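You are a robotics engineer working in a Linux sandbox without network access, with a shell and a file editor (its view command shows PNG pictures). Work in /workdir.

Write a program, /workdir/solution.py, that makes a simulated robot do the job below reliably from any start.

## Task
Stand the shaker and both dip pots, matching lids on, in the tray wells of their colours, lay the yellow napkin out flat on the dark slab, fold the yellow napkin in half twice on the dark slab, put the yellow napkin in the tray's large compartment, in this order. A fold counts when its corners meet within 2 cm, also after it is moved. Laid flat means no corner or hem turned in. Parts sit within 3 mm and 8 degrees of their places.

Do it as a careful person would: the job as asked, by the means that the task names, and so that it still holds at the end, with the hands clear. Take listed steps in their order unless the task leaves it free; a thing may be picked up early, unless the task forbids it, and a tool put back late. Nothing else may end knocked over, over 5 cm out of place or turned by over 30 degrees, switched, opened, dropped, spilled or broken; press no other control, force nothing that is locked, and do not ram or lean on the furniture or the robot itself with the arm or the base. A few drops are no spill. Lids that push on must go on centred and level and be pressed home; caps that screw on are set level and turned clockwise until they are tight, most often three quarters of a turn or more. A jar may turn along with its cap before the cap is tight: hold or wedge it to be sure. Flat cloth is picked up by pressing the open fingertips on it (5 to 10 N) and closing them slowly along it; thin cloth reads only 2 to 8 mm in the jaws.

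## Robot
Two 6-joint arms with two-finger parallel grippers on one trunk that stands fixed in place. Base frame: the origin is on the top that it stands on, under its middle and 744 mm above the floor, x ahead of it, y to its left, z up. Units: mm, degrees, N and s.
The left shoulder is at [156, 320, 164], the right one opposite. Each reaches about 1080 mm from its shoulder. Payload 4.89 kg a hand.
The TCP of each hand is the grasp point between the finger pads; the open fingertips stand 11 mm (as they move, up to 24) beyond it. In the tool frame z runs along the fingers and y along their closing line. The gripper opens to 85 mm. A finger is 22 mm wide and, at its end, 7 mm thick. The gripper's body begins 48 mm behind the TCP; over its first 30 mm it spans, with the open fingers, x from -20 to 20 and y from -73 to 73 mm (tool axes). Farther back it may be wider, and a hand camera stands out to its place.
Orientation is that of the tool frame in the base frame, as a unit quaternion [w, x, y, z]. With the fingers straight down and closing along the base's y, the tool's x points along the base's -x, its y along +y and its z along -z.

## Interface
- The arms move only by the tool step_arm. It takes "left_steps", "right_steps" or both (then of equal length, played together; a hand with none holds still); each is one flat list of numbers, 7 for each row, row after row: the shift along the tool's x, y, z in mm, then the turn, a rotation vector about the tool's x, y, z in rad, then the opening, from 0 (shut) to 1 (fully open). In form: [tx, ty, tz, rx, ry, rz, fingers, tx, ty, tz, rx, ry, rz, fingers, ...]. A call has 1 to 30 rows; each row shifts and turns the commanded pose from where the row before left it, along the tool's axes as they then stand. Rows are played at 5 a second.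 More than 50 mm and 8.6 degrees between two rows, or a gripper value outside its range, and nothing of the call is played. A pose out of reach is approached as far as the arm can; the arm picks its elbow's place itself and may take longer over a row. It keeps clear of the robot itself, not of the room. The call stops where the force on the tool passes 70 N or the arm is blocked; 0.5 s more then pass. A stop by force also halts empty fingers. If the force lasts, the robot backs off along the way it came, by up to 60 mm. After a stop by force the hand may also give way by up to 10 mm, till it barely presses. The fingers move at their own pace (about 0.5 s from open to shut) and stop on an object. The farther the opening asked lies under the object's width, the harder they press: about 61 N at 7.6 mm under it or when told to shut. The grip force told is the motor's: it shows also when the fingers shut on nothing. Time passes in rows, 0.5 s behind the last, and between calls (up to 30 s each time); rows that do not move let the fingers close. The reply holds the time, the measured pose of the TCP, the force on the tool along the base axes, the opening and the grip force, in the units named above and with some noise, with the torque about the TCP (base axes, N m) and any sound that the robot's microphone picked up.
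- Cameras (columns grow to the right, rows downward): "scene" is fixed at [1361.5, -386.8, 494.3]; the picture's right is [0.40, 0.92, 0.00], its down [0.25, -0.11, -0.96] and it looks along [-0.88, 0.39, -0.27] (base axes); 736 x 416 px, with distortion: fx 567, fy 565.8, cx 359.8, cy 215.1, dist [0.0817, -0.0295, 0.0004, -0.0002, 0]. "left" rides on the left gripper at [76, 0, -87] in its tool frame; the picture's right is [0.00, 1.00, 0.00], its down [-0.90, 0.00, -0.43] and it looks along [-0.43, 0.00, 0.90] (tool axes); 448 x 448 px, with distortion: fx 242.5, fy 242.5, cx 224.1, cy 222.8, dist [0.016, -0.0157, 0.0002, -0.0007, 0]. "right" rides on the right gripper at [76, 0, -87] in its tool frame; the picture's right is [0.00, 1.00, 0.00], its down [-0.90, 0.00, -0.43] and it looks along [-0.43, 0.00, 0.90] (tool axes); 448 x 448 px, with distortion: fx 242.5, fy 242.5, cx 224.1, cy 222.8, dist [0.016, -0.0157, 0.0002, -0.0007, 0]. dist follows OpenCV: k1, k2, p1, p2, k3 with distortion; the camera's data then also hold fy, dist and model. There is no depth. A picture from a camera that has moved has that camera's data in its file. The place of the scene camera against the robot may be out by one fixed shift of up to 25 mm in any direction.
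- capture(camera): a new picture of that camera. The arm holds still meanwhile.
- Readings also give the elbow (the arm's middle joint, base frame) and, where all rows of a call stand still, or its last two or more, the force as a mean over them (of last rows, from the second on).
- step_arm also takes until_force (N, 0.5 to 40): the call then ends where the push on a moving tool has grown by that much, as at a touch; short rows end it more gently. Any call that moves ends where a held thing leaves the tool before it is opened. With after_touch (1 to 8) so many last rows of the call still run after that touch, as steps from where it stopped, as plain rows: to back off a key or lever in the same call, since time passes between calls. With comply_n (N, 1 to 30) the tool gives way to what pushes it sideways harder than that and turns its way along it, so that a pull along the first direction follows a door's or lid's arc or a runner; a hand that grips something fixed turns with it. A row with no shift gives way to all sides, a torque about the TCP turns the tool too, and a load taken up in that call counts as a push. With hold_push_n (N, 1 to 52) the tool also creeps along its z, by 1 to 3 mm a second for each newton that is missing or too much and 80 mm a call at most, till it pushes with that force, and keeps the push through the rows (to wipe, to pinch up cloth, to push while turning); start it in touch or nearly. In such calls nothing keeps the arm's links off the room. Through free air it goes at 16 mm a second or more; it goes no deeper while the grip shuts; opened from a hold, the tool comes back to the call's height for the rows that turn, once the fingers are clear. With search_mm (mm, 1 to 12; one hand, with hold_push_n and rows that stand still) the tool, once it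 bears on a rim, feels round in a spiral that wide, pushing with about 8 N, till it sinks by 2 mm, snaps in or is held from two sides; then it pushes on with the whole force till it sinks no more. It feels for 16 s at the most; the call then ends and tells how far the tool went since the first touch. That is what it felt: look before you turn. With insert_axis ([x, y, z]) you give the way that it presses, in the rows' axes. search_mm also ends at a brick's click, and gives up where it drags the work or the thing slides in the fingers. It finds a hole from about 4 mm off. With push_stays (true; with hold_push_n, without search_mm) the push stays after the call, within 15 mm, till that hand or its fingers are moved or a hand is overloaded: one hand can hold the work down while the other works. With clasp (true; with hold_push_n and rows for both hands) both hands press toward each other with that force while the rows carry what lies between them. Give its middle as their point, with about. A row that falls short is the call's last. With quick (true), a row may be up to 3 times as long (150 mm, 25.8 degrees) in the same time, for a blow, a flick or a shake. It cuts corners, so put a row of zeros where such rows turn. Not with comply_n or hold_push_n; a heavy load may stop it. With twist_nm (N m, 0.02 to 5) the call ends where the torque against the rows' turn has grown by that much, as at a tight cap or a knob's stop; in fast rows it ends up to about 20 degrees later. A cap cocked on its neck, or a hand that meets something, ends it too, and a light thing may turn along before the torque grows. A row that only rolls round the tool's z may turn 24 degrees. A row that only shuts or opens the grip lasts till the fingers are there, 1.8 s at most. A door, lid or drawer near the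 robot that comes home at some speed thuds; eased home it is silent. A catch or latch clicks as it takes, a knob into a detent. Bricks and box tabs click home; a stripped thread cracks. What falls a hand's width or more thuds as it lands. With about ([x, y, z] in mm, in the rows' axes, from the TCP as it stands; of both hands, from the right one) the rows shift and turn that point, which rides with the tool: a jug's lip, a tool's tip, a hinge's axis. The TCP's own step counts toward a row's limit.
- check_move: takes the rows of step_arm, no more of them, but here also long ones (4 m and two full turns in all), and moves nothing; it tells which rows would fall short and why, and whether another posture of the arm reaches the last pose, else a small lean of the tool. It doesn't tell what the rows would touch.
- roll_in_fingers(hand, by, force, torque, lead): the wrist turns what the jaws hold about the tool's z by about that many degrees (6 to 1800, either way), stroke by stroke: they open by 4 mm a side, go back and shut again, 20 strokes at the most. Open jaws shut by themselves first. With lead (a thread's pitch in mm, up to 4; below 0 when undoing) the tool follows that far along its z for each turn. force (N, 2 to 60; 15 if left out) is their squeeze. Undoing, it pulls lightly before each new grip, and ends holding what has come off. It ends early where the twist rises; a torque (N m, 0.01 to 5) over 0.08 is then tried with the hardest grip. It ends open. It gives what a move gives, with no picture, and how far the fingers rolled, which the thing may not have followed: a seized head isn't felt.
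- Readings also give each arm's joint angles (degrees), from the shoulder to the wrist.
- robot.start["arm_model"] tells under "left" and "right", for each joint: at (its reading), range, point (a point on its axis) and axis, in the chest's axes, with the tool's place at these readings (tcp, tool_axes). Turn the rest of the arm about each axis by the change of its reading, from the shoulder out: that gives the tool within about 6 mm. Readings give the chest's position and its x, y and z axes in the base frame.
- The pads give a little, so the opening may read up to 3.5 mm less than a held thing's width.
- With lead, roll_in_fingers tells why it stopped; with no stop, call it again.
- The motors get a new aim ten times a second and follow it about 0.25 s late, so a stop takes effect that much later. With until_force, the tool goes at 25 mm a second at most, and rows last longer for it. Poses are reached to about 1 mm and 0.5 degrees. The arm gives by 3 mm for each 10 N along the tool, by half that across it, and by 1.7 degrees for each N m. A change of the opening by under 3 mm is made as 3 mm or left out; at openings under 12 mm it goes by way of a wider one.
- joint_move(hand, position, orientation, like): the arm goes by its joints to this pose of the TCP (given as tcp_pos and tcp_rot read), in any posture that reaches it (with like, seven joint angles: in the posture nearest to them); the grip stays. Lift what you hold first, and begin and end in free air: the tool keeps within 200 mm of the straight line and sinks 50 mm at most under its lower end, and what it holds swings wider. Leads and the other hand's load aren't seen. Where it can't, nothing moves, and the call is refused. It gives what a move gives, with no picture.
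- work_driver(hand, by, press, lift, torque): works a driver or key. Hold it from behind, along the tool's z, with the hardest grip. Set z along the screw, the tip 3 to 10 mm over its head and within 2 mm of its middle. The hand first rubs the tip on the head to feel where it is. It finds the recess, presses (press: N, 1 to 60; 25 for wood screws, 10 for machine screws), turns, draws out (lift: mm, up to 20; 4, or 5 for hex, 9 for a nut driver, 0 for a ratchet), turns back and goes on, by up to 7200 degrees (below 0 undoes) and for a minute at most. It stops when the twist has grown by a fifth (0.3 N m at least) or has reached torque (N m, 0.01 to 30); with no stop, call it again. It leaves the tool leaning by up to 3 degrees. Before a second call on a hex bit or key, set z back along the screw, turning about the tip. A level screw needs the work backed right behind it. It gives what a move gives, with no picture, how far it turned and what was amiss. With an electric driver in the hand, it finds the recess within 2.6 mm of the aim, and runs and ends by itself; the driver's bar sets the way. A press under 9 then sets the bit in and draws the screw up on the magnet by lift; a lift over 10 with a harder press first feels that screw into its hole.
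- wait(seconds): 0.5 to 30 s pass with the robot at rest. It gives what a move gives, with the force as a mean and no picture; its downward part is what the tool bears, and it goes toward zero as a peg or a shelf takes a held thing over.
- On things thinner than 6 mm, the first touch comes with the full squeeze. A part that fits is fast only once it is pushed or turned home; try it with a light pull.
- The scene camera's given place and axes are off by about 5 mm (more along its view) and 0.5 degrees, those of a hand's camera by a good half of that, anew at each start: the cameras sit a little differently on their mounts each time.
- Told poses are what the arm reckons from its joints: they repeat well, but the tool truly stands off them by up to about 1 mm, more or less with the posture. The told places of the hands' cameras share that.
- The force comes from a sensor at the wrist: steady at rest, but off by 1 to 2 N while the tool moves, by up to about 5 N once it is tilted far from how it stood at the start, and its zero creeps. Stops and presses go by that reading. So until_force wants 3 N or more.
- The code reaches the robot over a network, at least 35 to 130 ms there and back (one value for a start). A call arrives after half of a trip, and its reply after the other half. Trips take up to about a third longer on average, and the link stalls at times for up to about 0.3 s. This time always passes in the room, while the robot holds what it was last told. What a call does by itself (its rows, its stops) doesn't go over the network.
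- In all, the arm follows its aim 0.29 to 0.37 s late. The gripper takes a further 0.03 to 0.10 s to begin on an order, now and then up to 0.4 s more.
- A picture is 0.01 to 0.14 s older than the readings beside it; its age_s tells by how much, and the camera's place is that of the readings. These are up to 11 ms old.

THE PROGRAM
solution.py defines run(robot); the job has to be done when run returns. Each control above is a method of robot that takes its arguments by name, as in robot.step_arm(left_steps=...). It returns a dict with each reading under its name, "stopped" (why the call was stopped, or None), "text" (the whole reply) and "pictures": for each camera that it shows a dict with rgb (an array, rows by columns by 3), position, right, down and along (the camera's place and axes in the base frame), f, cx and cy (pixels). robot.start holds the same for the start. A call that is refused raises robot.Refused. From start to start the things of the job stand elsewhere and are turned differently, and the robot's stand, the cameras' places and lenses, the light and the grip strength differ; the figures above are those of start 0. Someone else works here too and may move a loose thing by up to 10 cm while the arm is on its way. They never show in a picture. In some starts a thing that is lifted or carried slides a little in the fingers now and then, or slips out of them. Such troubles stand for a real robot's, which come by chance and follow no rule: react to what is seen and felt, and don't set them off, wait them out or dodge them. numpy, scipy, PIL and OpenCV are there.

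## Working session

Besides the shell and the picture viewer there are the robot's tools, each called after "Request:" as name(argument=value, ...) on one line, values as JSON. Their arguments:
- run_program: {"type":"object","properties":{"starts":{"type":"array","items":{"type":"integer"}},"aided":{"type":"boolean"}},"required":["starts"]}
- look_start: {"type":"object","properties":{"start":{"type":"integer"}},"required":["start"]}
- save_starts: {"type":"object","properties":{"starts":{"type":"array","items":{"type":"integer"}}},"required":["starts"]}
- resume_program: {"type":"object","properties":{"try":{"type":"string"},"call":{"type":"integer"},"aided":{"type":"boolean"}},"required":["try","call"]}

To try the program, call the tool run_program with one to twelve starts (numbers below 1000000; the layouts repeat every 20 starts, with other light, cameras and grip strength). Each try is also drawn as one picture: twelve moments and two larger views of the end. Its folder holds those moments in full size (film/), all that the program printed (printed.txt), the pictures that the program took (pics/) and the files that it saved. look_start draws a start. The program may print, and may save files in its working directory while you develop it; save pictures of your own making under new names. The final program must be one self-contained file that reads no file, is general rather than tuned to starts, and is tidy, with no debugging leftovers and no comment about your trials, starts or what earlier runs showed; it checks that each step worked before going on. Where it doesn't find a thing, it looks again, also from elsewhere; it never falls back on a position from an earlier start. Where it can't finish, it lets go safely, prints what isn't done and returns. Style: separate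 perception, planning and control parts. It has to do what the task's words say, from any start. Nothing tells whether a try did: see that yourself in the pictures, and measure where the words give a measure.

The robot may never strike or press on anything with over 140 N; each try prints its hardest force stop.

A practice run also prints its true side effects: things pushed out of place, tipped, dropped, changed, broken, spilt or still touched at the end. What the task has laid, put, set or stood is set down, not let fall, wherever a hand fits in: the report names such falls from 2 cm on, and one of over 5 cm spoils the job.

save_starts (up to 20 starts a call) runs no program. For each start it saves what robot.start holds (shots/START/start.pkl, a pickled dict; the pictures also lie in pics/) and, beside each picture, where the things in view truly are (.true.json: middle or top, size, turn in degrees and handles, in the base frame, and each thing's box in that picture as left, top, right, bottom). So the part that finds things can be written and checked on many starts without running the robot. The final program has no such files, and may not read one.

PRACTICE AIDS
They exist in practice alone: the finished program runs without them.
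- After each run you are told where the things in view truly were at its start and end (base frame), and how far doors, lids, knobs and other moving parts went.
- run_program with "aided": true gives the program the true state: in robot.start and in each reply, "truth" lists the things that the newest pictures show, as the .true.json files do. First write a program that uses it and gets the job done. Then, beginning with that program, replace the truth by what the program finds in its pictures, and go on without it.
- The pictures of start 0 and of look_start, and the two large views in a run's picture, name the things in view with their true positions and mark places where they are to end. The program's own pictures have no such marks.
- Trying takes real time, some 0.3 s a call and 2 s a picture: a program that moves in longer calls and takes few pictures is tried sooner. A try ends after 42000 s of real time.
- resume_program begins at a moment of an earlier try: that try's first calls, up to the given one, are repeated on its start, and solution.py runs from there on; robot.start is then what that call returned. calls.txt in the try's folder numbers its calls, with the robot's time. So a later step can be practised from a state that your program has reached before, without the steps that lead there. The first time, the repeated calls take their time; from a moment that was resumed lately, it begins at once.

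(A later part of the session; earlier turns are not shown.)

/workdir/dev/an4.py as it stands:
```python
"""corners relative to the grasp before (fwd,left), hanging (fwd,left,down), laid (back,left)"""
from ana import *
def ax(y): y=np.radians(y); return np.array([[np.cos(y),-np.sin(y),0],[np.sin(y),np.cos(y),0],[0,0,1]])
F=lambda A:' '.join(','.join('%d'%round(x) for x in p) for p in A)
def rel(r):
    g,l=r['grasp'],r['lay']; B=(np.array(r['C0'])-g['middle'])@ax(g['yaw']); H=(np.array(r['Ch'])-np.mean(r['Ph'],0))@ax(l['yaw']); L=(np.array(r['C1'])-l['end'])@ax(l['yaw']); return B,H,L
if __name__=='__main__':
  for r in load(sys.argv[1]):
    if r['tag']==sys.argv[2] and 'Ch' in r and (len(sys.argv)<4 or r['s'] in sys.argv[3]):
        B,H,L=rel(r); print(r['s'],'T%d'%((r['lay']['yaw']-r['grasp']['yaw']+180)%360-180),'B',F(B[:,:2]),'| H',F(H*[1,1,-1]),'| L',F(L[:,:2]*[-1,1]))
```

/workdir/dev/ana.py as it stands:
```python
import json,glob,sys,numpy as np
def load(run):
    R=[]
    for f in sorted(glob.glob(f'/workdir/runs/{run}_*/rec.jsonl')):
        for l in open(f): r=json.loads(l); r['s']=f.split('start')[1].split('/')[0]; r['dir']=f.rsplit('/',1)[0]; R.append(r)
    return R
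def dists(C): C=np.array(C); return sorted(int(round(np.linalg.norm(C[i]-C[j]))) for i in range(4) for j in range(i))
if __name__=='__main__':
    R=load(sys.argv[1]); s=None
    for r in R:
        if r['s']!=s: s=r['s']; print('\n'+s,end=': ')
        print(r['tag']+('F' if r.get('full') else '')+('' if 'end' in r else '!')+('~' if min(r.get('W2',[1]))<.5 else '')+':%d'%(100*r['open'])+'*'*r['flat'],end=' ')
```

```bash
cd /workdir && cat src/15_things.py src/30_kin.py
```

```text
# ======================================================================================
# Perception: the tray and the round things
# ======================================================================================

# Each round thing is known by one level circle on it: the shaker's cap, a pot's rim, a lid's edge, a well's ring.
# These are the proportions of the set; its size is measured on the tray. `seat` is the height at which
# what goes into or onto it comes to stand, `tips` and `width` tell where the fingers hold it.
Shape = namedtuple("Shape", "radius circle height girth seat tips width")
SHAPES = {
    "shaker": Shape(radius=17.4, circle=56.5, height=58.5, girth=24.5, seat=0.0, tips=46.0, width=35.0),
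    "pot": Shape(radius=27.3, circle=40.5, height=41.0, girth=27.3, seat=35.5, tips=19.0, width=54.6),
    "lid": Shape(radius=27.3, circle=8.5, height=26.5, girth=27.3, seat=0.0, tips=16.0, width=15.0),
    "well": Shape(radius=29.8, circle=12.5, height=15.0, girth=29.8, seat=6.0, tips=0.0, width=0.0),
}
WELL_COLOURS = ("red", "grey", "green")
WELL_PITCH, WELLS_TO_COMPARTMENT, COMPARTMENT_HALF = 74.5, 158.0, 110.0

Tray = namedtuple("Tray", "wells compartment scale")


class Thing(namedtuple("Thing", "colour kind foot scale")):
    """A round thing that stands on the place `foot`."""

    @property
    def key(self):
        return self.colour, self.kind

    @property
    def shape(self):
        return Shape(*(self.scale * np.array(SHAPES[self.kind])))

    def circle(self):
        return self.foot + self.shape.circle * UP

    def seat(self):
        return self.foot + self.shape.seat * UP


def spokes(count):
    return np.c_[heading(np.arange(count) * 360 / count).T, np.zeros(count)]


def roundness(colours, radii):
    """For each cell and radius (in cells): how much of a circle round it shows as an edge, and how much is in view."""
    tones = cv2.GaussianBlur(tone(colours), (3, 3), 0.7)
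    dx, dy = np.gradient(tones, axis=(0, 1))
    power = (dx * dx + dy * dy).sum(-1) + 0.002
    edges = [np.nan_to_num(field.sum(-1) / power) for field in (dx * dx - dy * dy, 2 * dx * dy)]
    reach = int(max(radii)) + 3
    x, y = np.mgrid[-reach:reach + 1, -reach:reach + 1]
    doubled, found = 2 * np.arctan2(y, x), []
    for radius in radii:
        ring = np.exp(-((np.hypot(x, y) - radius) / 0.8) ** 2)
        ring /= ring.sum()
        found.append(cv2.filter2D(edges[0], -1, ring * np.cos(doubled)) + cv2.filter2D(edges[1], -1, ring * np.sin(doubled)))
    return np.array(found), cv2.filter2D(np.isfinite(power).astype(np.float32), -1, ring)


def disc(radius):
    return np.uint8(np.hypot(*np.mgrid[-int(radius):int(radius) + 1, -int(radius):int(radius) + 1]) <= radius)


def disc_mean(values, radius):
    return cv2.filter2D(np.nan_to_num(values).astype(np.float32), -1, disc(radius) / disc(radius).sum())


def circle_scores(views, grid, radius, colour, sizes=(0.97, 1.03)):
    """How well all views agree on a circle of about this radius, filled with this colour, at each place of a grid."""
    cell = grid[1, 0, 0] - grid[0, 0, 0]
    total, weight = 0.0, 0.35
    for view in views:
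        colours = view.colours(grid)
        rounds, shown = roundness(colours, radius / cell * np.array(sizes))
        filled = ramp(disc_mean(tint(colours, colour), 0.9 * radius / cell), 0.15, 0.7)
        total, weight = total + (0.15 * shown + 0.85 * rounds) * filled, weight + shown
    return (total / weight).max(0)


def dark_body_scores(views, grid, radius):
    """How surely the slanted views show a dark body standing on each place of a grid."""
    total, weight = 0.1, 0.2
    for view in views:
        sight = view.origin - grid
        colours = view.colours(grid + 0.8 * radius * (UP + unit(sight * [1, 1, 0])))
        light = colours.mean(-1)
        trust = ramp(np.hypot(sight[..., 0], sight[..., 1]) / sight[..., 2], 0.15, 0.4) * np.isfinite(light)
        dark = ramp(light / np.nanpercentile(view.rgb, 90), 0.7, 0.45) * tint(colours, "grey")
        total, weight = total + trust * np.nan_to_num(dark), weight + trust
    return total / weight


def peaks(scores, grid, apart, count):
    """The best places of a score map with their scores, best first."""
    scores, found = scores.copy(), []
    for _ in range(count):
        cell = np.unravel_index(scores.argmax(), scores.shape)
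        found.append((grid[cell], scores[cell]))
        scores[np.linalg.norm(grid - grid[cell], axis=-1) < apart] = -1
    return found


def centre_of_rings(view, centre, radius):
    """The place near a guess round which a rim looks most alike in all directions."""
    rim = (np.arange(0.8 * radius, 1.13 * radius, 0.5)[:, None, None] * spokes(60)).reshape(-1, 3)
    for reach, step in ((4.8, 0.8), (0.8, 0.2)):
        centres = level_grid(centre, reach, step, centre[2]).reshape(-1, 3)
        tones = tone(view.colours(centres[:, None] + rim)).reshape(len(centres), -1, 60, 3)
        steps = np.nan_to_num(tones[:, 2:] - tones[:, :-2])
        steps /= np.linalg.norm(steps, axis=-1, keepdims=True) + 0.3
        centre = centres[(steps.mean(2) ** 2).sum((1, 2)).argmax()]
    return centre


def likely_things(views, grid, barred, colour, kind, scale):
    """Where on a grid a thing may stand, the likeliest place first. `barred` marks the cells where it can't."""
    shape = Thing(colour, kind, None, scale).shape
    scores = circle_scores(views, grid + shape.circle * UP, shape.radius, colour)
    if kind == "shaker":
        scores += circle_scores(views, grid + 6 * UP, shape.girth, colour)
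        scores *= dark_body_scores(views, grid, shape.girth) / 2
    return [Thing(colour, kind, place, scale) for place, score in peaks(scores * ~barred, grid, 40, 3) if score > 0.25]


def measure_thing(view, thing, reach=14.0):
    """The thing as a close view from above shows it, within `reach` of where it is thought to be; None if it isn't there."""
    grid = level_grid(thing.foot, reach + 45, 1.2, thing.circle()[2])
    near = np.linalg.norm(grid - thing.circle(), axis=-1) < reach
    (centre, score), = peaks(circle_scores([view], grid, thing.shape.radius, thing.colour, (0.96, 1.0, 1.04)) * near, grid, 1, 1)
    centre = centre_of_rings(view, centre, thing.shape.radius)
    if score < 0.42 or thing.kind not in ("shaker", kind_by_rim(view, centre, thing.shape.radius, thing.colour)):
        return None
    return thing._replace(foot=at_height(centre, thing.foot[2]))


def kind_by_rim(view, centre, radius, colour):
    """A well has a wooden ring; a pot's rim has its colour and is lighter than its inside; a lid is all alike."""
    inner, rim = np.nan_to_num(view.colours(centre + radius * np.array([0.7, 0.93])[:, None, None] * spokes(36))) + 1
    if tint(rim, "wood").mean() > tint(rim, colour).mean():
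        return "well"
    return "pot" if np.median(inner.max(-1) / rim.max(-1)) < 0.85 else "lid"


def find_tray(views, grid, pattern, kinds):
    """The tray, known by the `kinds` of things on top at its outer wells and by the wooden floor beside them."""
    level = grid[0, 0, 2]
    wood = np.nan_to_num(np.fmax.reduce([tint(view.colours(grid), "wood") for view in views]))

    def places_of(colour):
        scores = [circle_scores(views, grid + (top.circle()[2] - level) * UP,
                                top.shape.radius * (0.85 if top.kind == "well" else 1.0), colour, (0.92, 1.0, 1.08))
                  for top in pile_at(pattern, colour) if top.kind in kinds]
        return peaks(np.max(scores, axis=0), grid, 30, 5)

    best, least = None, 0.3
    for (red, red_score), (green, green_score), side in itertools.product(places_of("red"), places_of("green"), (-90, 90)):
        tray = tray_from_wells(red, green, side)
        floor = np.vstack([tray.compartment._replace(half=half).outline(5)[0] for half in (40, 90)])
        cells = (floor - grid[0, 0])[:, :2] / (grid[1, 0, 0] - grid[0, 0, 0])
        score = min(red_score, green_score) * ndimage.map_coordinates(wood, cells.T, order=1).mean()
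        if 0.85 < tray.scale < 1.18 and score > least:
            best, least = tray, score
    return best


def tray_from_wells(red, green, side):
    """The tray whose outer wells stand at these places, with the compartment to one side (degrees) of their row."""
    scale, middle, yaw = span(red, green) / (2 * WELL_PITCH), (red + green) / 2, bearing(green - red) + side
    wells = {colour: Thing(colour, "well", foot, scale) for colour, foot in zip(WELL_COLOURS, (red, middle, green))}
    centre = wells["grey"].seat() + at_height(heading(yaw), 0) * WELLS_TO_COMPARTMENT * scale
    return Tray(wells, Square(centre, yaw, COMPARTMENT_HALF * scale), scale)


def in_place(tray, key):
    """A thing as it stands in its place in the tray."""
    colour, kind = key
    return Thing(colour, kind, holder_of(tray, key).seat(), tray.scale)


def holder_of(tray, key):
    """The well that a thing goes into, or the pot that a lid goes onto."""
    colour, kind = key
    return in_place(tray, (colour, "pot")) if kind == "lid" else tray.wells[colour]


def pile_at(tray, colour):
    """An outer well with all that belongs in it, from the top down."""
    return [in_place(tray, (colour, "lid")), in_place(tray, (colour, "pot")), tray.wells[colour]]


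def measure_tray(view, tray):
    """The tray as a close view of its wells shows it; None if they aren't there."""
    tops = [first(measure_thing(view, thing) for thing in pile_at(tray, colour)) for colour in ("red", "green")]
    if not all(tops):
        return None
    red, green = (at_height(top.foot, tray.wells["grey"].foot[2]) for top in tops)
    return tray_from_wells(red, green, 90 * np.sign(wrap(tray.compartment.yaw - bearing(green - red))))


class Site:
    """What is known of the table and the things on it."""

    def __init__(self):
        self.level = 0.0
        self.slab = None
        self.brink = None
        self.wall = None
        self.tray = None
        self.things = {}
        self.seated = []

    def grid(self):
        """The part of the table's level that the arms can work on."""
        return level_grid((250, 0), (430, 760), 2.5, self.level)

    def ground(self, place):
        """The place on the table, or on the tray's floor, under a place."""
        compartment = self.tray.compartment
        return at_height(place, compartment.centre[2] if compartment.beyond(place) < 0 else self.level)

    def over_table(self, places):
        """How far places lie over the table, or beyond its front edge."""
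        beyond = (places - self.slab.centre) @ self.slab.axes()[:, 0] - self.brink if self.brink else -np.inf
        over = places[..., 2] - self.level
        return np.where(np.minimum(over, beyond) > 0, np.hypot(over, beyond), np.maximum(over, beyond))

    def over_background(self, places):
        """How far places lie from the space behind the table, where the cameras don't look and things may stand."""
        before = (places - self.slab.centre) @ self.slab.axes()[:, 0] + 2.15 * self.slab.half if self.slab else places[..., 0] + 130
        return np.maximum(places[..., 2] - self.level - 280, before)

    def on_tray(self, places):
        compartment = self.tray.compartment
        wells = compartment._replace(centre=(compartment.centre + self.tray.wells["grey"].foot) / 2)
        return np.minimum(compartment.beyond(places), wells.beyond(places) - 10) < 14

    def tray_rims(self):
        """The tray's walls as capsules."""
        centre, half = at_height(self.tray.compartment.centre, self.level + 12), self.tray.compartment.half + 7
        to_wells = at_height(self.tray.wells["grey"].foot - centre, 0)
        across = half * np.cross(UP, unit(to_wells))
        bars = [centre - half * unit(to_wells), centre + half * unit(to_wells), centre + 1.27 * to_wells]
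        return capsules([*((bar - across, bar + across, 8) for bar in bars),
                         *((bars[0] + side, bars[2] + side, 8) for side in (across, -across))])

    def obstacles(self, apart_from=None):
        """The things as capsules, leaving out one of them and what it stands on."""
        things = [thing for thing in self.things.values()
                  if apart_from is None or thing.key != apart_from.key and span(thing.foot, apart_from.foot) > 15]
        return capsules([(thing.foot, thing.foot + (thing.shape.height - 0.7 * thing.shape.girth) * UP, thing.shape.girth)
                         for thing in things]) if things else None

    def free_room(self, places):
        """How far places on the table lie from the robot's feet, the wells and the things."""
        discs = [(np.zeros(2), 50), *((SHOULDER * mirror, 75) for mirror in MIRROR.values()),
                 *((thing.foot, thing.shape.girth) for thing in [*self.tray.wells.values(), *self.things.values()])]
        return np.min([np.linalg.norm(places[..., :2] - centre[:2], axis=-1) - radius for centre, radius in discs], axis=0)


def bare_spots(view, site):
    """Places on the slab with nothing near them, the freest first."""
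    grid = level_grid(site.slab.centre, 1.45 * site.slab.half, 4.0, site.level)
    bare = (tint(view.colours(grid), "grey") > 0.5) & (site.slab.beyond(grid) < 25)
    room = np.minimum(4.0 * ndimage.distance_transform_edt(bare), site.free_room(grid))
    return [place for place, free in peaks(room, grid, 70, 5) if free > 45]
# ======================================================================================
# Planning: the arms
# ======================================================================================

SHOULDER = np.array([60.0, -420.0, 164.0])  # of the right arm; the left arm is its mirror image
MIRROR = {"right": np.array([1.0, 1.0, 1.0]), "left": np.array([1.0, -1.0, 1.0])}
UPPER_ARM, FOREARM, WRIST_DROP, WRIST_SIDE, ARM_SIDE, HAND_LENGTH = 425.0, 392.0, 100.0, 127.0, 134.0, 242.0
JOINT_RANGE = np.array([[-170, 170], [-95, 112], [2, 164], [-66, 273], [-170, 170], [-175, 175]], float)
CAMERA_MOUNT = np.array([76.0, 0.0, -87.0])
TRUNK = capsules([((0, 0, 0), (0, 0, 40), 50), ((-80, 0, 95), (55, 0, 95), 27), ((-80, 0, 102), (-80, 0, 102), 32),
                  ((-5, 0, 100), (-170, 0, 800), 18)])
STAND, MOVING, OUTER, ARM, WRIST, HAND, FINGERS = np.s_[:3, 2:, 4:, :8, 5:8, 8:, 12:]


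def arm_joints(hand, pose):
    """Joint angles for poses of the TCP (elbow up); NaN where out of reach."""
    mirror = MIRROR[hand]
    x_tool, z_tool = pose.rot[..., 0] * mirror, pose.rot[..., 2] * mirror
    wrist = pose.pos * mirror - HAND_LENGTH * z_tool - SHOULDER
    with np.errstate(invalid="ignore", divide="ignore"):
        q1 = np.arctan2(wrist[..., 1], wrist[..., 0]) - np.arcsin(ARM_SIDE / np.hypot(wrist[..., 0], wrist[..., 1]))
        out = np.stack([np.cos(q1), np.sin(q1), 0 * q1], -1)
        side = np.cross(UP, out)
        drop = unit(np.cross(z_tool, side))
        fore_end = wrist - WRIST_DROP * drop
        r, z = dot(fore_end, out), fore_end[..., 2]
        q3 = np.arccos((r * r + z * z - UPPER_ARM ** 2 - FOREARM ** 2) / (2 * UPPER_ARM * FOREARM))
    q2 = np.arctan2(r, z) - np.arctan2(FOREARM * np.sin(q3), UPPER_ARM + FOREARM * np.cos(q3))
    q4 = q2 + q3 + np.pi - (np.arctan2(dot(drop, out), drop[..., 2]) + np.pi / 2) % (2 * np.pi)
    q5 = np.arccos(np.clip(dot(z_tool, side), -1, 1))
    q6 = np.arctan2(dot(x_tool, np.cross(drop, z_tool)), -dot(x_tool, drop))
    return np.degrees(np.stack([wrap(q1, 2 * np.pi), q2, q3, q4, q5, q6], -1))


def arm_shape(hand, joints, opening=FULL_OPENING):
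    """The TCP's pose and the arm's links, from its base to the fingers, for sets of joint angles."""
    q1, q2, q3, q4, q5, q6 = np.moveaxis(np.radians(joints), -1, 0)[..., None]
    out = np.concatenate([np.cos(q1), np.sin(q1), 0 * q1], -1)
    side = np.cross(UP, out)
    upper, fore, drop = (np.sin(a) * out + np.cos(a) * UP for a in (q2, q2 + q3, q2 + q3 + np.pi / 2 - q4))
    z_tool = np.cos(q5) * side + np.sin(q5) * np.cross(side, drop)
    x_tool = np.sin(q6) * np.cross(drop, z_tool) - np.cos(q6) * drop
    y_tool = np.cross(z_tool, x_tool)
    shoulder = SHOULDER + 0 * out
    elbow = shoulder + UPPER_ARM * upper
    fore_end = elbow + FOREARM * fore + (ARM_SIDE - WRIST_SIDE) * side
    wrist = fore_end + WRIST_DROP * drop + WRIST_SIDE * side
    tcp = wrist + HAND_LENGTH * z_tool
    opening = np.asarray(opening)[..., None]
    knuckle, tip = (28 + 0.28 * opening) * y_tool, (opening / 2 + 2) * y_tool
    camera, box = tcp + 76 * x_tool - 95 * z_tool, tcp - 55 * x_tool - 95 * z_tool
    tips = tcp + (tip_reach(opening) - 11) * z_tool
    links = capsules([
        (shoulder - 164 * UP, shoulder + 10 * UP, 72),
        (shoulder + 38 * side, shoulder + 158 * side, 60),
        (shoulder + 138 * side, shoulder + 138 * side + 400 * upper, 50),
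        (elbow + 27 * side, elbow + 147 * side, 55),
        (elbow + 7 * side, fore_end, 38),
        (fore_end - 20 * side, fore_end + 120 * side, 40),
        (wrist - 110 * drop, wrist + 10 * drop, 40),
        (wrist - 20 * z_tool, tcp - 142 * z_tool, 40),
        (tcp - 142 * z_tool, tcp - 110 * z_tool, 38),
        (camera, camera, 28),
        (box, box, 25),
        (tcp - 55 * z_tool - knuckle, tcp - 55 * z_tool + knuckle, 22),
        (tips + tip, tcp - 35 * z_tool + tip + 12 * y_tool, 12),
        (tips - tip, tcp - 35 * z_tool - tip - 12 * y_tool, 12)])
    mirror = MIRROR[hand]
    x_tool, z_tool = x_tool * mirror, z_tool * mirror
    pose = Pose(tcp * mirror, np.stack([x_tool, np.cross(z_tool, x_tool), z_tool], -1))
    return pose, Capsules(links.starts * mirror, links.ends * mirror, links.radii)


def own_room(joints, links):
    """How much room (mm) postures leave to the arm itself, the trunk, the joints' ends and singular postures."""
    lift, bend, pitch = np.moveaxis(np.radians(joints[..., 1:4]), -1, 0)
    wrist_reach = UPPER_ARM * np.sin(lift) + FOREARM * np.sin(lift + bend) + WRIST_DROP * np.cos(lift + bend - pitch)
    return np.min([gap(part(links, WRIST), part(links, STAND)) - 30, stand_room(links, links),
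                   gap(part(links, np.s_[2:12]), TRUNK) - 14, gap(part(links, FINGERS), TRUNK) - 6,
                   4 * np.minimum(joints - JOINT_RANGE[:, 0], JOINT_RANGE[:, 1] - joints).min(-1) - 12,
                   4 * (joints[..., 2] - 16), 4 * (65 - abs(joints[..., 4] - 90)), wrist_reach - 90], axis=0)


def stand_room(links, stand_links):
    """A hand's room to an arm's stand, round which the robot keeps a wide berth."""
    return (gap(part(links, HAND), part(stand_links, STAND)) - 24) / 2


def mutual_room(links, other_links):
    """How much room the two arms leave to each other."""
    return np.min([gap(part(links, ARM), other_links) - 15, gap(links, part(other_links, ARM)) - 15,
                   stand_room(links, other_links), gap(part(links, HAND), part(other_links, HAND)) - 4], axis=0)
```

```bash
cd /workdir && cat src/40_plan.py; cat dev/harness.py dev/w.py dev/e43.py
```

```text
TRAVEL_HEIGHT = 125.0
GRIP_TILTS = (0, 15, 30, 45, 55)
GRIP_MARGIN = 24.0


def grip_line(thing, rot, level):
    """The poses by which a hand comes down on a thing: to look at it, over it, just clear of it and holding it."""
    shape, along = thing.shape, rot[:, 2]
    pad = thing.foot + (shape.tips + 11 * abs(rot[2, 0]) - 10 * along[2]) * UP
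    hold = pad - (tip_reach(shape.width) - 10) * along
    near = hold + 26 * UP
    sight = rot @ unit([max(rot[2, 0] / along[2], -0.22), 0, 1])
    lens_on_foot = thing.foot - rot @ CAMERA_MOUNT
    look = lens_on_foot - sight * max(255 + shape.tips, (lens_on_foot[2] - level - TRAVEL_HEIGHT - 35) / sight[2])
    return [Pose(place, rot) for place in (look, near + 55 * unit(UP - along), near, hold)]


def view_cone(pose, target):
    """The space through which a hand's camera sees a place and its surroundings."""
    lens = pose.pos + pose.rot @ CAMERA_MOUNT
    centres = [lens + share * (target - lens) for share in (0.3, 0.55, 0.8)]
    return capsules([(centre, centre, 0.42 * np.linalg.norm(centre - lens)) for centre in centres])


class Planner:
    """Chooses postures and paths that keep clear of the robot, the table, the wall and the things."""

    def __init__(self, site):
        self.site = site
        self.random = np.random.default_rng(0)
        self.unreached = {hand: [] for hand in HANDS}

    def room(self, hand, joints, opening=FULL_OPENING, other=None, travelling=False, things=None):
        """Room (mm) of postures to everything known, and to the other arm if its joint angles are given."""
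        links = arm_shape(hand, np.nan_to_num(joints), opening)[1]
        moving = part(links, MOVING)
        ends = np.array(moving[:2])
        lows = (ends[..., 2] - self.site.level if travelling else self.site.over_table(ends)).min(0) - moving.radii
        rooms = [own_room(joints, links), self.site.over_background(np.linspace(*ends[..., 0, :], 12)).min(0) - 0.8 * moving.radii[0],
                 lows[..., 1:].min(-1) - TRAVEL_HEIGHT if travelling else 4 * (lows[..., :-2].min(-1) - 12)]
        if self.site.wall is not None:
            normal, distance = self.site.wall
            rooms.append(distance - 15 - ((ends @ normal).max(0) + moving.radii).max(-1))
        if other is not None:
            rooms.append(mutual_room(links, arm_shape(OTHER[hand], np.nan_to_num(other), opening)[1]))
        if things is not None:
            rooms.append(2 * gap(moving, things))
        rooms += [np.where(self.effort(joints, posture) < 14, -1, np.inf) for posture in self.unreached[hand] if not travelling]
        return np.nan_to_num(np.min(np.broadcast_arrays(*rooms), axis=0), nan=-999.0)

    @staticmethod
    def effort(start, goal):
        return np.linalg.norm((goal - start) * [1, 1, 1, 0.6, 0.6, 0.4], axis=-1)

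    def route(self, hand, start, goal, other):
        """Postures that lead from start to goal, straight or by way of others; None if there is no way."""
        least = min(self.room(hand, np.array([start, goal]), other=other, travelling=True).min() - 2, 5)

        def clear(a, b):
            steps = np.linspace(a, b, int(abs(b - a).max() / 2.5) + 2)
            return self.room(hand, steps, other=other, travelling=True).min() >= least

        if clear(start, goal):
            return [start, goal]
        spread = self.random.uniform(0.3, 1.5, (600, 1)) * [25, 20, 30, 20, 10, 50]
        ways = start + self.random.uniform(0, 1, (600, 6)) * (goal - start) + self.random.normal(0, spread)
        places = arm_shape(hand, ways)[0].pos
        ways = ways[(self.room(hand, ways, other=other, travelling=True) > 10)
                    & (places[:, 0] > 0) & (abs(places[:, 1]) < 780) & (places[:, 2] < 650)]
        ways = ways[np.argsort(self.effort(start, ways) + self.effort(ways, goal))][:120]
        firsts, lasts = [], []
        for way in ways:
            first, last = clear(start, way), clear(way, goal)
            if first and last:
                return [start, way, goal]
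            firsts += [way] * int(first)
            lasts += [way] * int(last)
        return next(([start, a, b, goal] for a, b in itertools.product(firsts[:15], lasts[:15]) if clear(a, b)), None)

    def rests(self, hand, roll=0.0):
        """Raised postures in which an arm can wait."""
        rests = np.array([[swing, lift, bend, lift + bend, 90, roll] for swing in range(-90, 21, 15)
                          for lift, bend in ((-15, 100), (0, 80), (15, 50))], float)
        return rests[self.room(hand, rests, travelling=True) > 5]

    def room_from_resting(self, hand, work):
        """The room that the other arm can leave to each row of postures by waiting in the right place."""
        links = arm_shape(hand, np.nan_to_num(work))[1]
        return np.max([mutual_room(links, arm_shape(OTHER[hand], rest)[1]).min(-1) for rest in self.rests(OTHER[hand])], axis=0)

    def best_rest(self, hand, joints, work, cone):
        """Where an arm waits while the other takes the postures `work`, and perhaps looks through a cone."""
        rests = np.vstack([joints, self.rests(hand, joints[5])])
        rooms = mutual_room(arm_shape(OTHER[hand], work)[1], arm_shape(hand, rests[:, None])[1])
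        worth = np.minimum(rooms, 60).mean(-1) + 4 * np.minimum(rooms.min(-1), 30)
        if cone is not None:
            worth += 0.5 * np.minimum(gap(part(arm_shape(hand, rests)[1], OUTER), cone), 20)
        return rests[np.argmax(worth - 0.1 * self.effort(joints, rests))]

    def view_pose(self, hand, target, distance, joints, rots, sight):
        """The handiest pose from which a hand's camera sees a place, with no part of its arm or the trunk between.

        `sight` is the angle between the fingers and the line of sight.
        """
        lenses = target - distance * rots @ turn([0, 1, 0], -sight) @ UP
        poses = Pose(lenses - rots @ CAMERA_MOUNT, rots)
        postures = arm_joints(hand, poses)
        ray = capsules([(lenses, target + 0 * lenses, 25)])
        arm = part(arm_shape(hand, np.nan_to_num(postures))[1], ARM)
        rooms = np.min([self.room(hand, postures), self.room(hand, postures, travelling=True),
                        self.room_from_resting(hand, postures[:, None]), gap(ray, arm), gap(ray, TRUNK)], axis=0)
        if rooms.max() < 3:
            return None
        worth = np.minimum(rooms, 25) - 0.15 * self.effort(joints, np.nan_to_num(postures))
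        best = np.argmax(np.where(rooms < 3, -np.inf, worth))
        return Pose(poses.pos[best], rots[best])

    def best_grip(self, hand, thing, tilt, joints):
        """The best way to hold a thing where it stands with a given tilt: its worth, orientation and posture."""
        lines = [grip_line(thing, tool_rot(yaw, tilt), self.site.level) for yaw in range(0, 360, 10)]
        postures = arm_joints(hand, stack([stack(line) for line in lines]))
        others = self.site.obstacles(apart_from=thing)
        rooms = self.room(hand, postures, thing.shape.width + GRIP_MARGIN, things=others).min(-1)
        usable = rooms > 1
        if usable.any():
            rooms[usable] = np.minimum(rooms[usable], self.room_from_resting(hand, postures[usable]))
        worth = np.where(rooms > 1, np.minimum(rooms, 24) - 0.3 * tilt - 0.03 * self.effort(joints, postures[:, 0]), -np.inf)
        best = worth.argmax()
        return worth[best], lines[best][0].rot, postures[best, 0]

    def transfer(self, thing, foot, joints):
        """The hand, of those in `joints`, and its two orientations that best bring a thing to a place; None if none can."""
        best, most = None, -np.inf
        for tilt, hand in itertools.product(GRIP_TILTS, joints):
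            if most > 2 * (24 - 0.3 * tilt):
                break
            taking, take_rot, posture = self.best_grip(hand, thing, tilt, joints[hand])
            if np.isfinite(taking):
                putting, put_rot, _ = self.best_grip(hand, thing._replace(foot=foot), tilt, posture)
                if taking + putting > most:
                    best, most = (hand, take_rot, put_rot), taking + putting
        return best

# ---------------- dev harness ----------------
import os, pickle, time, traceback, builtins
def print(*a):
    with open('log.txt','a') as f: f.write(' '.join(str(x) for x in a)+'\n')
def startno(): return int(os.getcwd().split('start')[-1].split('_')[0]) if 'start' in os.getcwd() else 0
def runno(): return int(os.path.basename(os.getcwd()).split('_')[0])
def things(r):
    t=r.get('truth') or []
    return {x['name']:x for x in (t if isinstance(t,list) else t['things'])}
class Proxy:
    def __init__(s,r):
        s._r=r; s.start=r.start; s.Refused=r.Refused; s.n=0; s.truth=things(r.start); s.npic=0; s.last=r.start
    def __getattr__(s,name):
        f=getattr(s._r,name)
        def call(**kw):
            r=f(**kw); s.n+=1
            if name=='check_move':
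                if 'every row' not in r['text']: print('   check',r['text'][:200])
                return r
            s.truth.update(things(r)); s.fresh=things(r)
            if name=='capture':
                s.npic+=1
                pickle.dump({'pic':r['pictures'][kw['camera']],'truth':things(r),'cam':kw['camera'],'read':{k:v for k,v in s.last.items() if k not in('pictures','truth','text')}},open('cap%03d.pk'%s.npic,'wb'))
                print('  #%d cap%03d %s'%(s.n,s.npic,kw['camera']))
            else:
                s.last=r
                hs=[h for h in HANDS if h+'_steps' in kw] or HANDS
                print('  #%d t%.1f'%(s.n,r['time']),name[:4],*['%s %s F%s w%.1f g%.0f'%(h[0].upper(),r[h+'_tcp_pos'],r[h+'_ft_force'],r[h+'_width'],r[h+'_grip_force']) for h in hs],(r['stopped'] or '')[:110], r.get('sound') or '')
            return r
        return call
def save(n,im): cv2.imwrite(n+'.png',im[...,::-1])
def run(robot):
    t0=time.time()
    try: main(Proxy(robot))
    except Exception:
        print(traceback.format_exc()); builtins.print('EXC',traceback.format_exc()[-300:])
    print('real',round(time.time()-t0))
def report_rigid(robot):
    T=robot.truth
    if 'bamboo tasting tray' not in T: return
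    tr=T['bamboo tasting tray']; sc=tr['size'][1]/322; A=turn(UP,tr['yaw']); z=tr['foot_top_z'][0]
    print('RIGID',*['%.1f/z%d/t%d'%(span(T[n]['centre'],T[n[:-4]]['centre'] if 'lid' in n else tr['centre']+A@[k*74.5,114.4,0]*sc),T[n]['foot_top_z'][0]-z,T[n]['tilt']) for n,k in(('pepper shaker',0),('salsa pot',-1),('guacamole pot',1),('salsa pot lid',-1),('guacamole pot lid',1)) if n in T])
def start_eyes(robot):
    eyes=Eyes(Arms(robot,Planner(Site()))); eyes.find_bearings(); pickle.dump((tuple(eyes.site.slab),eyes.mounts,eyes.whites),open('eyes.pk','wb')); return eyes
def nap_truth(robot):
    t=robot.truth['yellow napkin']; C=np.array(t['own_corners']); D=sorted(int(np.linalg.norm(C[i]-C[j])) for i in range(4) for j in range(i))
    return t,C,D
def note(robot,tag,nap):
    t,C,D=nap_truth(robot); Q=nap.corners(); print('tag',robot.npic,tag)
    print('>',tag,'open',t['lies_open'],'top',round(t['top_z']-C[:,2].min()),'D',[d for d in D if d<100] or D[:4],'vis',[int(span(a,b)) for a,b in zip(Q,np.roll(Q,1,0))],[int(-nap.depth(q)) for q in Q],round(nap.area**.5))
    return t,C,D
import json
MOCK='MOCK' in os.environ
def record(**k):
    with open('rec.jsonl','a') as f: f.write(json.dumps(k,default=lambda a:np.round(a,1).tolist())+'\n')
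def corners(robot):
    if MOCK: return np.array(robot.truth['dark slab']['top'])+[[160,-160,0],[160,160,0],[-160,160,0],[-160,-160,0.]]
    return np.array(robot.truth['yellow napkin']['own_corners'],float)
class Stop(Exception): pass
class LabDraping(Draping):
    def run(s,d,done):
        s.move=d; s.rec.update(kind=type(d).__name__,grasp=d.grasp._asdict(),lay=d.lay._asdict(),leans=d.leans,holds=d.holds,pinches=[],W=[]); r=Draping.run(s,d,done); s.rec['held']=r; return r
    def state(s): a=s.arms; return [(h[0],a.opening[h],a.width(h),a.squeeze(h)) for h in s.move.holds]
    def snap(s,name):
        a=s.arms
        for c in list(s.move.holds)[:1+(name=='r')]: a.picture(c); print('tag',a.robot.npic,'w%s%s'%(name,TAG(s.rec)))
        s.rec['C'+name]=corners(a.robot); s.rec['P'+name]=[a.pose(h).pos+23.7*a.pose(h).rot[:,2] for h in s.move.holds]; s.rec['F'+name]=[a.force(h) for h in s.move.holds]
    def pinch(s,g,hands,press): Draping.pinch(s,g,hands,press); s.rec['pinches'].append(s.state())
    def scoop(s,m): r=Draping.scoop(s,m); s.rec['pinches'].append(s.state()); s.snap('r'); return r
    def follow(s,st,step,**k): Draping.follow(s,st,step,**k); s.rec['W'].append(s.state())
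    def carry(s,m):
        r=Draping.carry(s,m)
        if r and m.grasp.lean: s.snap('d')
        return r
    def slide(s,m): r=Draping.slide(s,m); s.snap('d'); return r
def TAG(rec): return 'sh' if rec.get('kind')=='Flatten' else 'st' if rec.get('kind')=='Trail' else 's' if rec.get('kind')=='Spread' else ('sl','sm','a','b')[rec['stage']] if rec.get('kind')=='Slide' else ('s','f1','f2','in')[rec['stage']]
class LabFolding(Folding):
    LOOKS=11
    def __init__(s,eyes,D=LabDraping):
        Folding.__init__(s,eyes); s.r=eyes.arms.robot; s.draping=D(eyes.arms); s.draping.rec={'stage':0}; s.var={}; s.n=0
    def inspect(s):
        rec=s.draping.rec; tag=TAG(rec); was=s.stage
        if MOCK and s.n: s.eyes.see_napkin=lambda *a:s.fake(tag)
        nap=Folding.inspect(s); s.n+=1; note(s.r,tag,nap); t=s.r.truth['yellow napkin']
        record(**dict(rec,tag=tag,C1=corners(s.r),Q=nap.corners(),box=nap.box(s.site.slab.yaw),area=nap.area,open=t['lies_open'],top=t['top_z']-s.site.level,pic=s.r.npic,t=s.r.last['time'],var=s.var,side=s.side,slab=s.site.slab,brink=s.site.brink,comp=s.site.tray.compartment,creases=s.creases,outline=nap.outline[::2]),judged=s.stage)
        s.after(was,s.stage,nap); s.draping.rec={'stage':s.stage,'C0':corners(s.r)}; return nap
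    def fake(s,tag):
        l,w={'s':(160,140),'sh':(160,160),'sl':(160,140),'sm':(160,160),'f1':(80,160),'a':(160,80),'st':(100,120)}.get(tag,(80,80)); P=np.array([[l,-w],[l,w],[-l,w],[-l,-w],[l,-w]])@turn(UP,s.site.slab.yaw)[:2,:2].T+s.place[:2]
        return Napkin(np.vstack([np.linspace(a,b,int(span(a,b)),endpoint=False) for a,b in zip(P,P[1:])]))
    def after(s,was,st,nap):
        if s.n>s.LOOKS: raise Stop
        if st==s.var.get('reset') and not hasattr(s,'did'): s.did=1; s.stage=0
def prepare(robot,rigid=False):
    if MOCK:
        T=robot.truth; sl=T['dark slab']; S=np.array(sl['top'],float); site=Site(); site.level=S[2]; site.slab=Square(S,sl['yaw']+90,210); n=site.slab.axes()[:,1]; site.wall=(n,n@S+636); site.brink=233.
        tr=T['bamboo tasting tray']; sc=tr['size'][1]/322; A=turn(UP,tr['yaw']); site.tray=tray_from_wells(*[at_height(tr['centre'],S[2])+A@[k*74.5,114.4,0]*sc for k in(-1,1)],-90); return Eyes(Arms(robot,Planner(site)))
    eyes=start_eyes(robot)
    if rigid: print('left',Setting(eyes).run()); report_rigid(robot)
    else: eyes.THINGS=(); eyes.take_stock()
    return eyes
real_stowing=ClothPlanner.stowing
class D43(LabDraping):
    def secure(s,hands):
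        Draping.secure(s,hands)
        if isinstance(s.move,Stow): s.snap('h')
class F43(LabFolding):
    LOOKS=24; stows=0
    def note(s,m): LabFolding.note(s,m); s.stows+=isinstance(m,Stow)
    def after(s,was,st,nap):
        if s.n>s.LOOKS or was>=3 and st<3 or s.n>12 and st<2: raise Stop
        ClothPlanner.CORNER_INSET=s.var['ci']=(48,48,40,56,48)[min(s.stows,4)]; ClothPlanner.CREASE_INSET=s.var['pi']=(38,38,50,50,38)[min(s.stows,4)]
def main(robot):
    k=startno()//20%12; eyes=prepare(robot,True); F=F43(eyes,D43); v=F.var=dict(crease=k<7,hold=k%2,brush=(60,100)[k//2%2],ci=0,pi=0)
    Folding.BY_CREASE=v['crease']; Draping.HOLD=v['hold']; Flatten.BRUSH=v['brush']
    def stowing(self,sheet):
        if F.stows>=4: return real_stowing(self,sheet)
        sl=self.site.slab; hang=sheet.length-sheet.overhang; aside=sheet.crease*(self.CORNER_INSET-sheet.width/2); middle=self._on_brink(sheet.place(0,aside),sheet.yaw); face=(1,-1)[(F.stows+k)%2]
        cs=[sl.centre+sl.axes()@[50,y,0] for y in (80,-80)]
        return self._choose_among(Stow,[(g,Lay(c+sl.axes()@[hang-sheet.length/2,face*aside,0],sl.yaw,c,-.03*span(c,middle))) for g in self._scoops(middle,face,0,hang) for c in cs])
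    ClothPlanner.stowing=stowing
    try: print('left',F.run())
    except Stop: pass
```

```bash
cd /workdir && cat dev/an3.py; echo ------; cat dev/an12.py; echo -----; cat dev/an14.py; echo; ls runs | awk -F_ '{print $1}' | uniq -c | tail -8; df -h /workdir | tail -1
```

```text
from ana import *
import itertools
V=len(sys.argv)>2
for s,G in itertools.groupby(load(sys.argv[1]),lambda r:r['s']):
    G=list(G)
    def one(r):
        D=dists(r['C1']); P=r.get('pinches',[])
        grip='' if len(P)<=1 and not(V and r['tag'] in sys.argv[2]) else '('+';'.join(','.join('%g>%g/%d'%tuple(x[1:]) for x in p) for p in P)+')'
        lost='~' if r.get('held') and r['W'] and min(x[2] for x in r['W'][-1])<1 else ''
        return r['tag']+'!'*(not r.get('held'))+lost+grip+' '+str({'s':'%d%%'%(100*r['open'])+('/%d'%D[0] if r['open']>.85 else ''),'f1':D[:2],'a':D[:2]}.get('s' if r['tag'][0]=='s' else r['tag'],D[-1])).replace(' ','')+'=%d'%r['judged']
    print(s,*G[0]['var'].values(),':',' | '.join(map(one,G[1:])),'t%d'%G[-1]['t'])
------
"""both folds in the slab frame (out, toward-open-side/left): f1: flap-fixed per side; f2: 4 corners relative to their mean, bottom layer first"""
from an4 import *
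for run in sys.argv[1:]:
  R=load(run)
  for r in R:
    if r['tag']=='f1' and 'Cd' in r:
        g=r['grasp']; A=ax(g['yaw']); B,D,L=[(np.array(r[k])-g['middle'])@A for k in('C0','Cd','C1')]; o=np.argsort(B[:,0]); m,f=[x[np.argsort(B[x,1])] for x in (o[:2],o[2:])]
        out=[r['s'],'f1',r['leans'][1],'c',m,f,'B',F(B[m][:,:2]),'len',F([B[f,0]-B[m,0]]),'fix',F((L-B)[f][:,:2]),'err',F(L[m]-L[f])]
        for q in R:
            if q['s']==r['s'] and q['tag']=='f2' and 'Cr' in q and q['t']>r['t'] and q['judged']==3:
                g=q['grasp']; A=ax(g['yaw']); B,L=[(np.array(q[k])-g['middle'])@A for k in('C0','C1')]; sg=np.array([1,np.sign(B[:,1].mean()),1]); B*=sg; L*=sg
                i=int(B[m[1],0]>B[m[0],0]); order=[f[i],m[i],m[1-i],f[1-i]]
                out+=['| f2',q['leans'][1],F(L[order]-L.mean(0)),dists(L)[-1]]; break
        print(*out)
-----
"""turnover: tips as predictors"""
from an4 import *
from data import *
globals().update({k:v for k,v in src().items() if k[0]!='_'})
np.set_printoptions(suppress=True,linewidth=200,precision=1)
def nap(r): O=np.array(r['outline']); return Napkin(np.stack([O,(O+np.roll(O,-1,0))/2],1).reshape(-1,2))
def local(O,c,sx,sy,r):
    "corner as the outermost x and y among outline points near the tip"
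    P=(O-c)*[sx,sy]; t=P[P.sum(1).argmax()]; N=P[np.linalg.norm(P-t,axis=1)<r]; return c+N.max(0)*[sx,sy]
def fit(name,X,y):
    M=np.c_[X,np.ones(len(y))]; w=np.linalg.lstsq(M,y,rcond=None)[0]; print('  ',name,w.round(2).tolist(),'sd %.1f -> %.1f'%(y.std(),(y-M@w).std()))
for tag in('f1','f2'):
  D=[]
  for run in sys.argv[1:]:
    R=load(run)
    for p0,p,r in zip(R,R[1:],R[2:]):
        if r['tag']==tag and r.get('kind')=='Turnover' and 'Cd' in r and dists(r['C1'])[1 if tag=='f1' else -1]<24:
            g=r['grasp']; y=r['lay']['yaw']; A=ax(g['yaw']+((y-g['yaw']+180)%360-180)/2); B,L=[((np.array(r[k])-g['middle'])@A)[:,:2] for k in('C0','C1')]; n=nap(p); O=(n.outline-g['middle'][:2])@A[:2,:2]
            if tag=='f2': sg=[1,np.sign(B[:,1].mean())]; B*=sg; L*=sg; O*=sg
            o=np.argsort(B[:,0]); m,f=[x[np.argsort(B[x,1])] for x in (o[:2],o[2:])]
            D.append(dict(B=B[[*m,*f]],E=L[m]-L[f],O=O,e=((np.array(r['lay']['end'])-g['middle'])@A)[0],lean=r['leans'][1],side=[q['area']**.5 for q in R if q['s']==r['s'] and q['tag']=='sh' and q['t']<r['t']][-1]))
  B=np.array([d['B'] for d in D]); E=np.array([d['E'] for d in D]); e,lean,side=[np.array([d[k] for d in D]) for k in('e','lean','side')]; print(tag,len(D),'side',side.mean(),side.std())
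  for rad in (1,12,25,45):
    T=np.array([[local(d['O'],d['O'].mean(0),sx,sy,rad) for sx in(-1,1) for sy in((-1,1) if tag=='f1' else (1,1))] for d in D]); X=T-(B if tag=='f1' else B.reshape(-1,2,2,2).mean(2).repeat(2,1))
    print(' rad',rad,'bias',X.mean(0).ravel(),'sd',X.std(0).ravel())
    fit('along',np.c_[e+322-2*T[:,2:,0].mean(1),lean],E[...,0].mean(1)); fit('along2',np.c_[e+322-2*T[:,2:,0].mean(1),e-T[:,:,0].sum(1)/2,lean],E[...,0].mean(1)); fit('across',T[:,:2,1].mean(1)-T[:,2:,1].mean(1),E[...,1].mean(1))
    if tag=='f1': fit('twist',np.c_[T[:,3,0]-T[:,2,0],T[:,1,0]-T[:,0,0]],E[:,1,0]-E[:,0,0])

     12 028
     12 029
     12 030
     12 031
     12 032
     12 033
     12 034
     12 035
/dev/vda        252G   11G   71G  13% /
```

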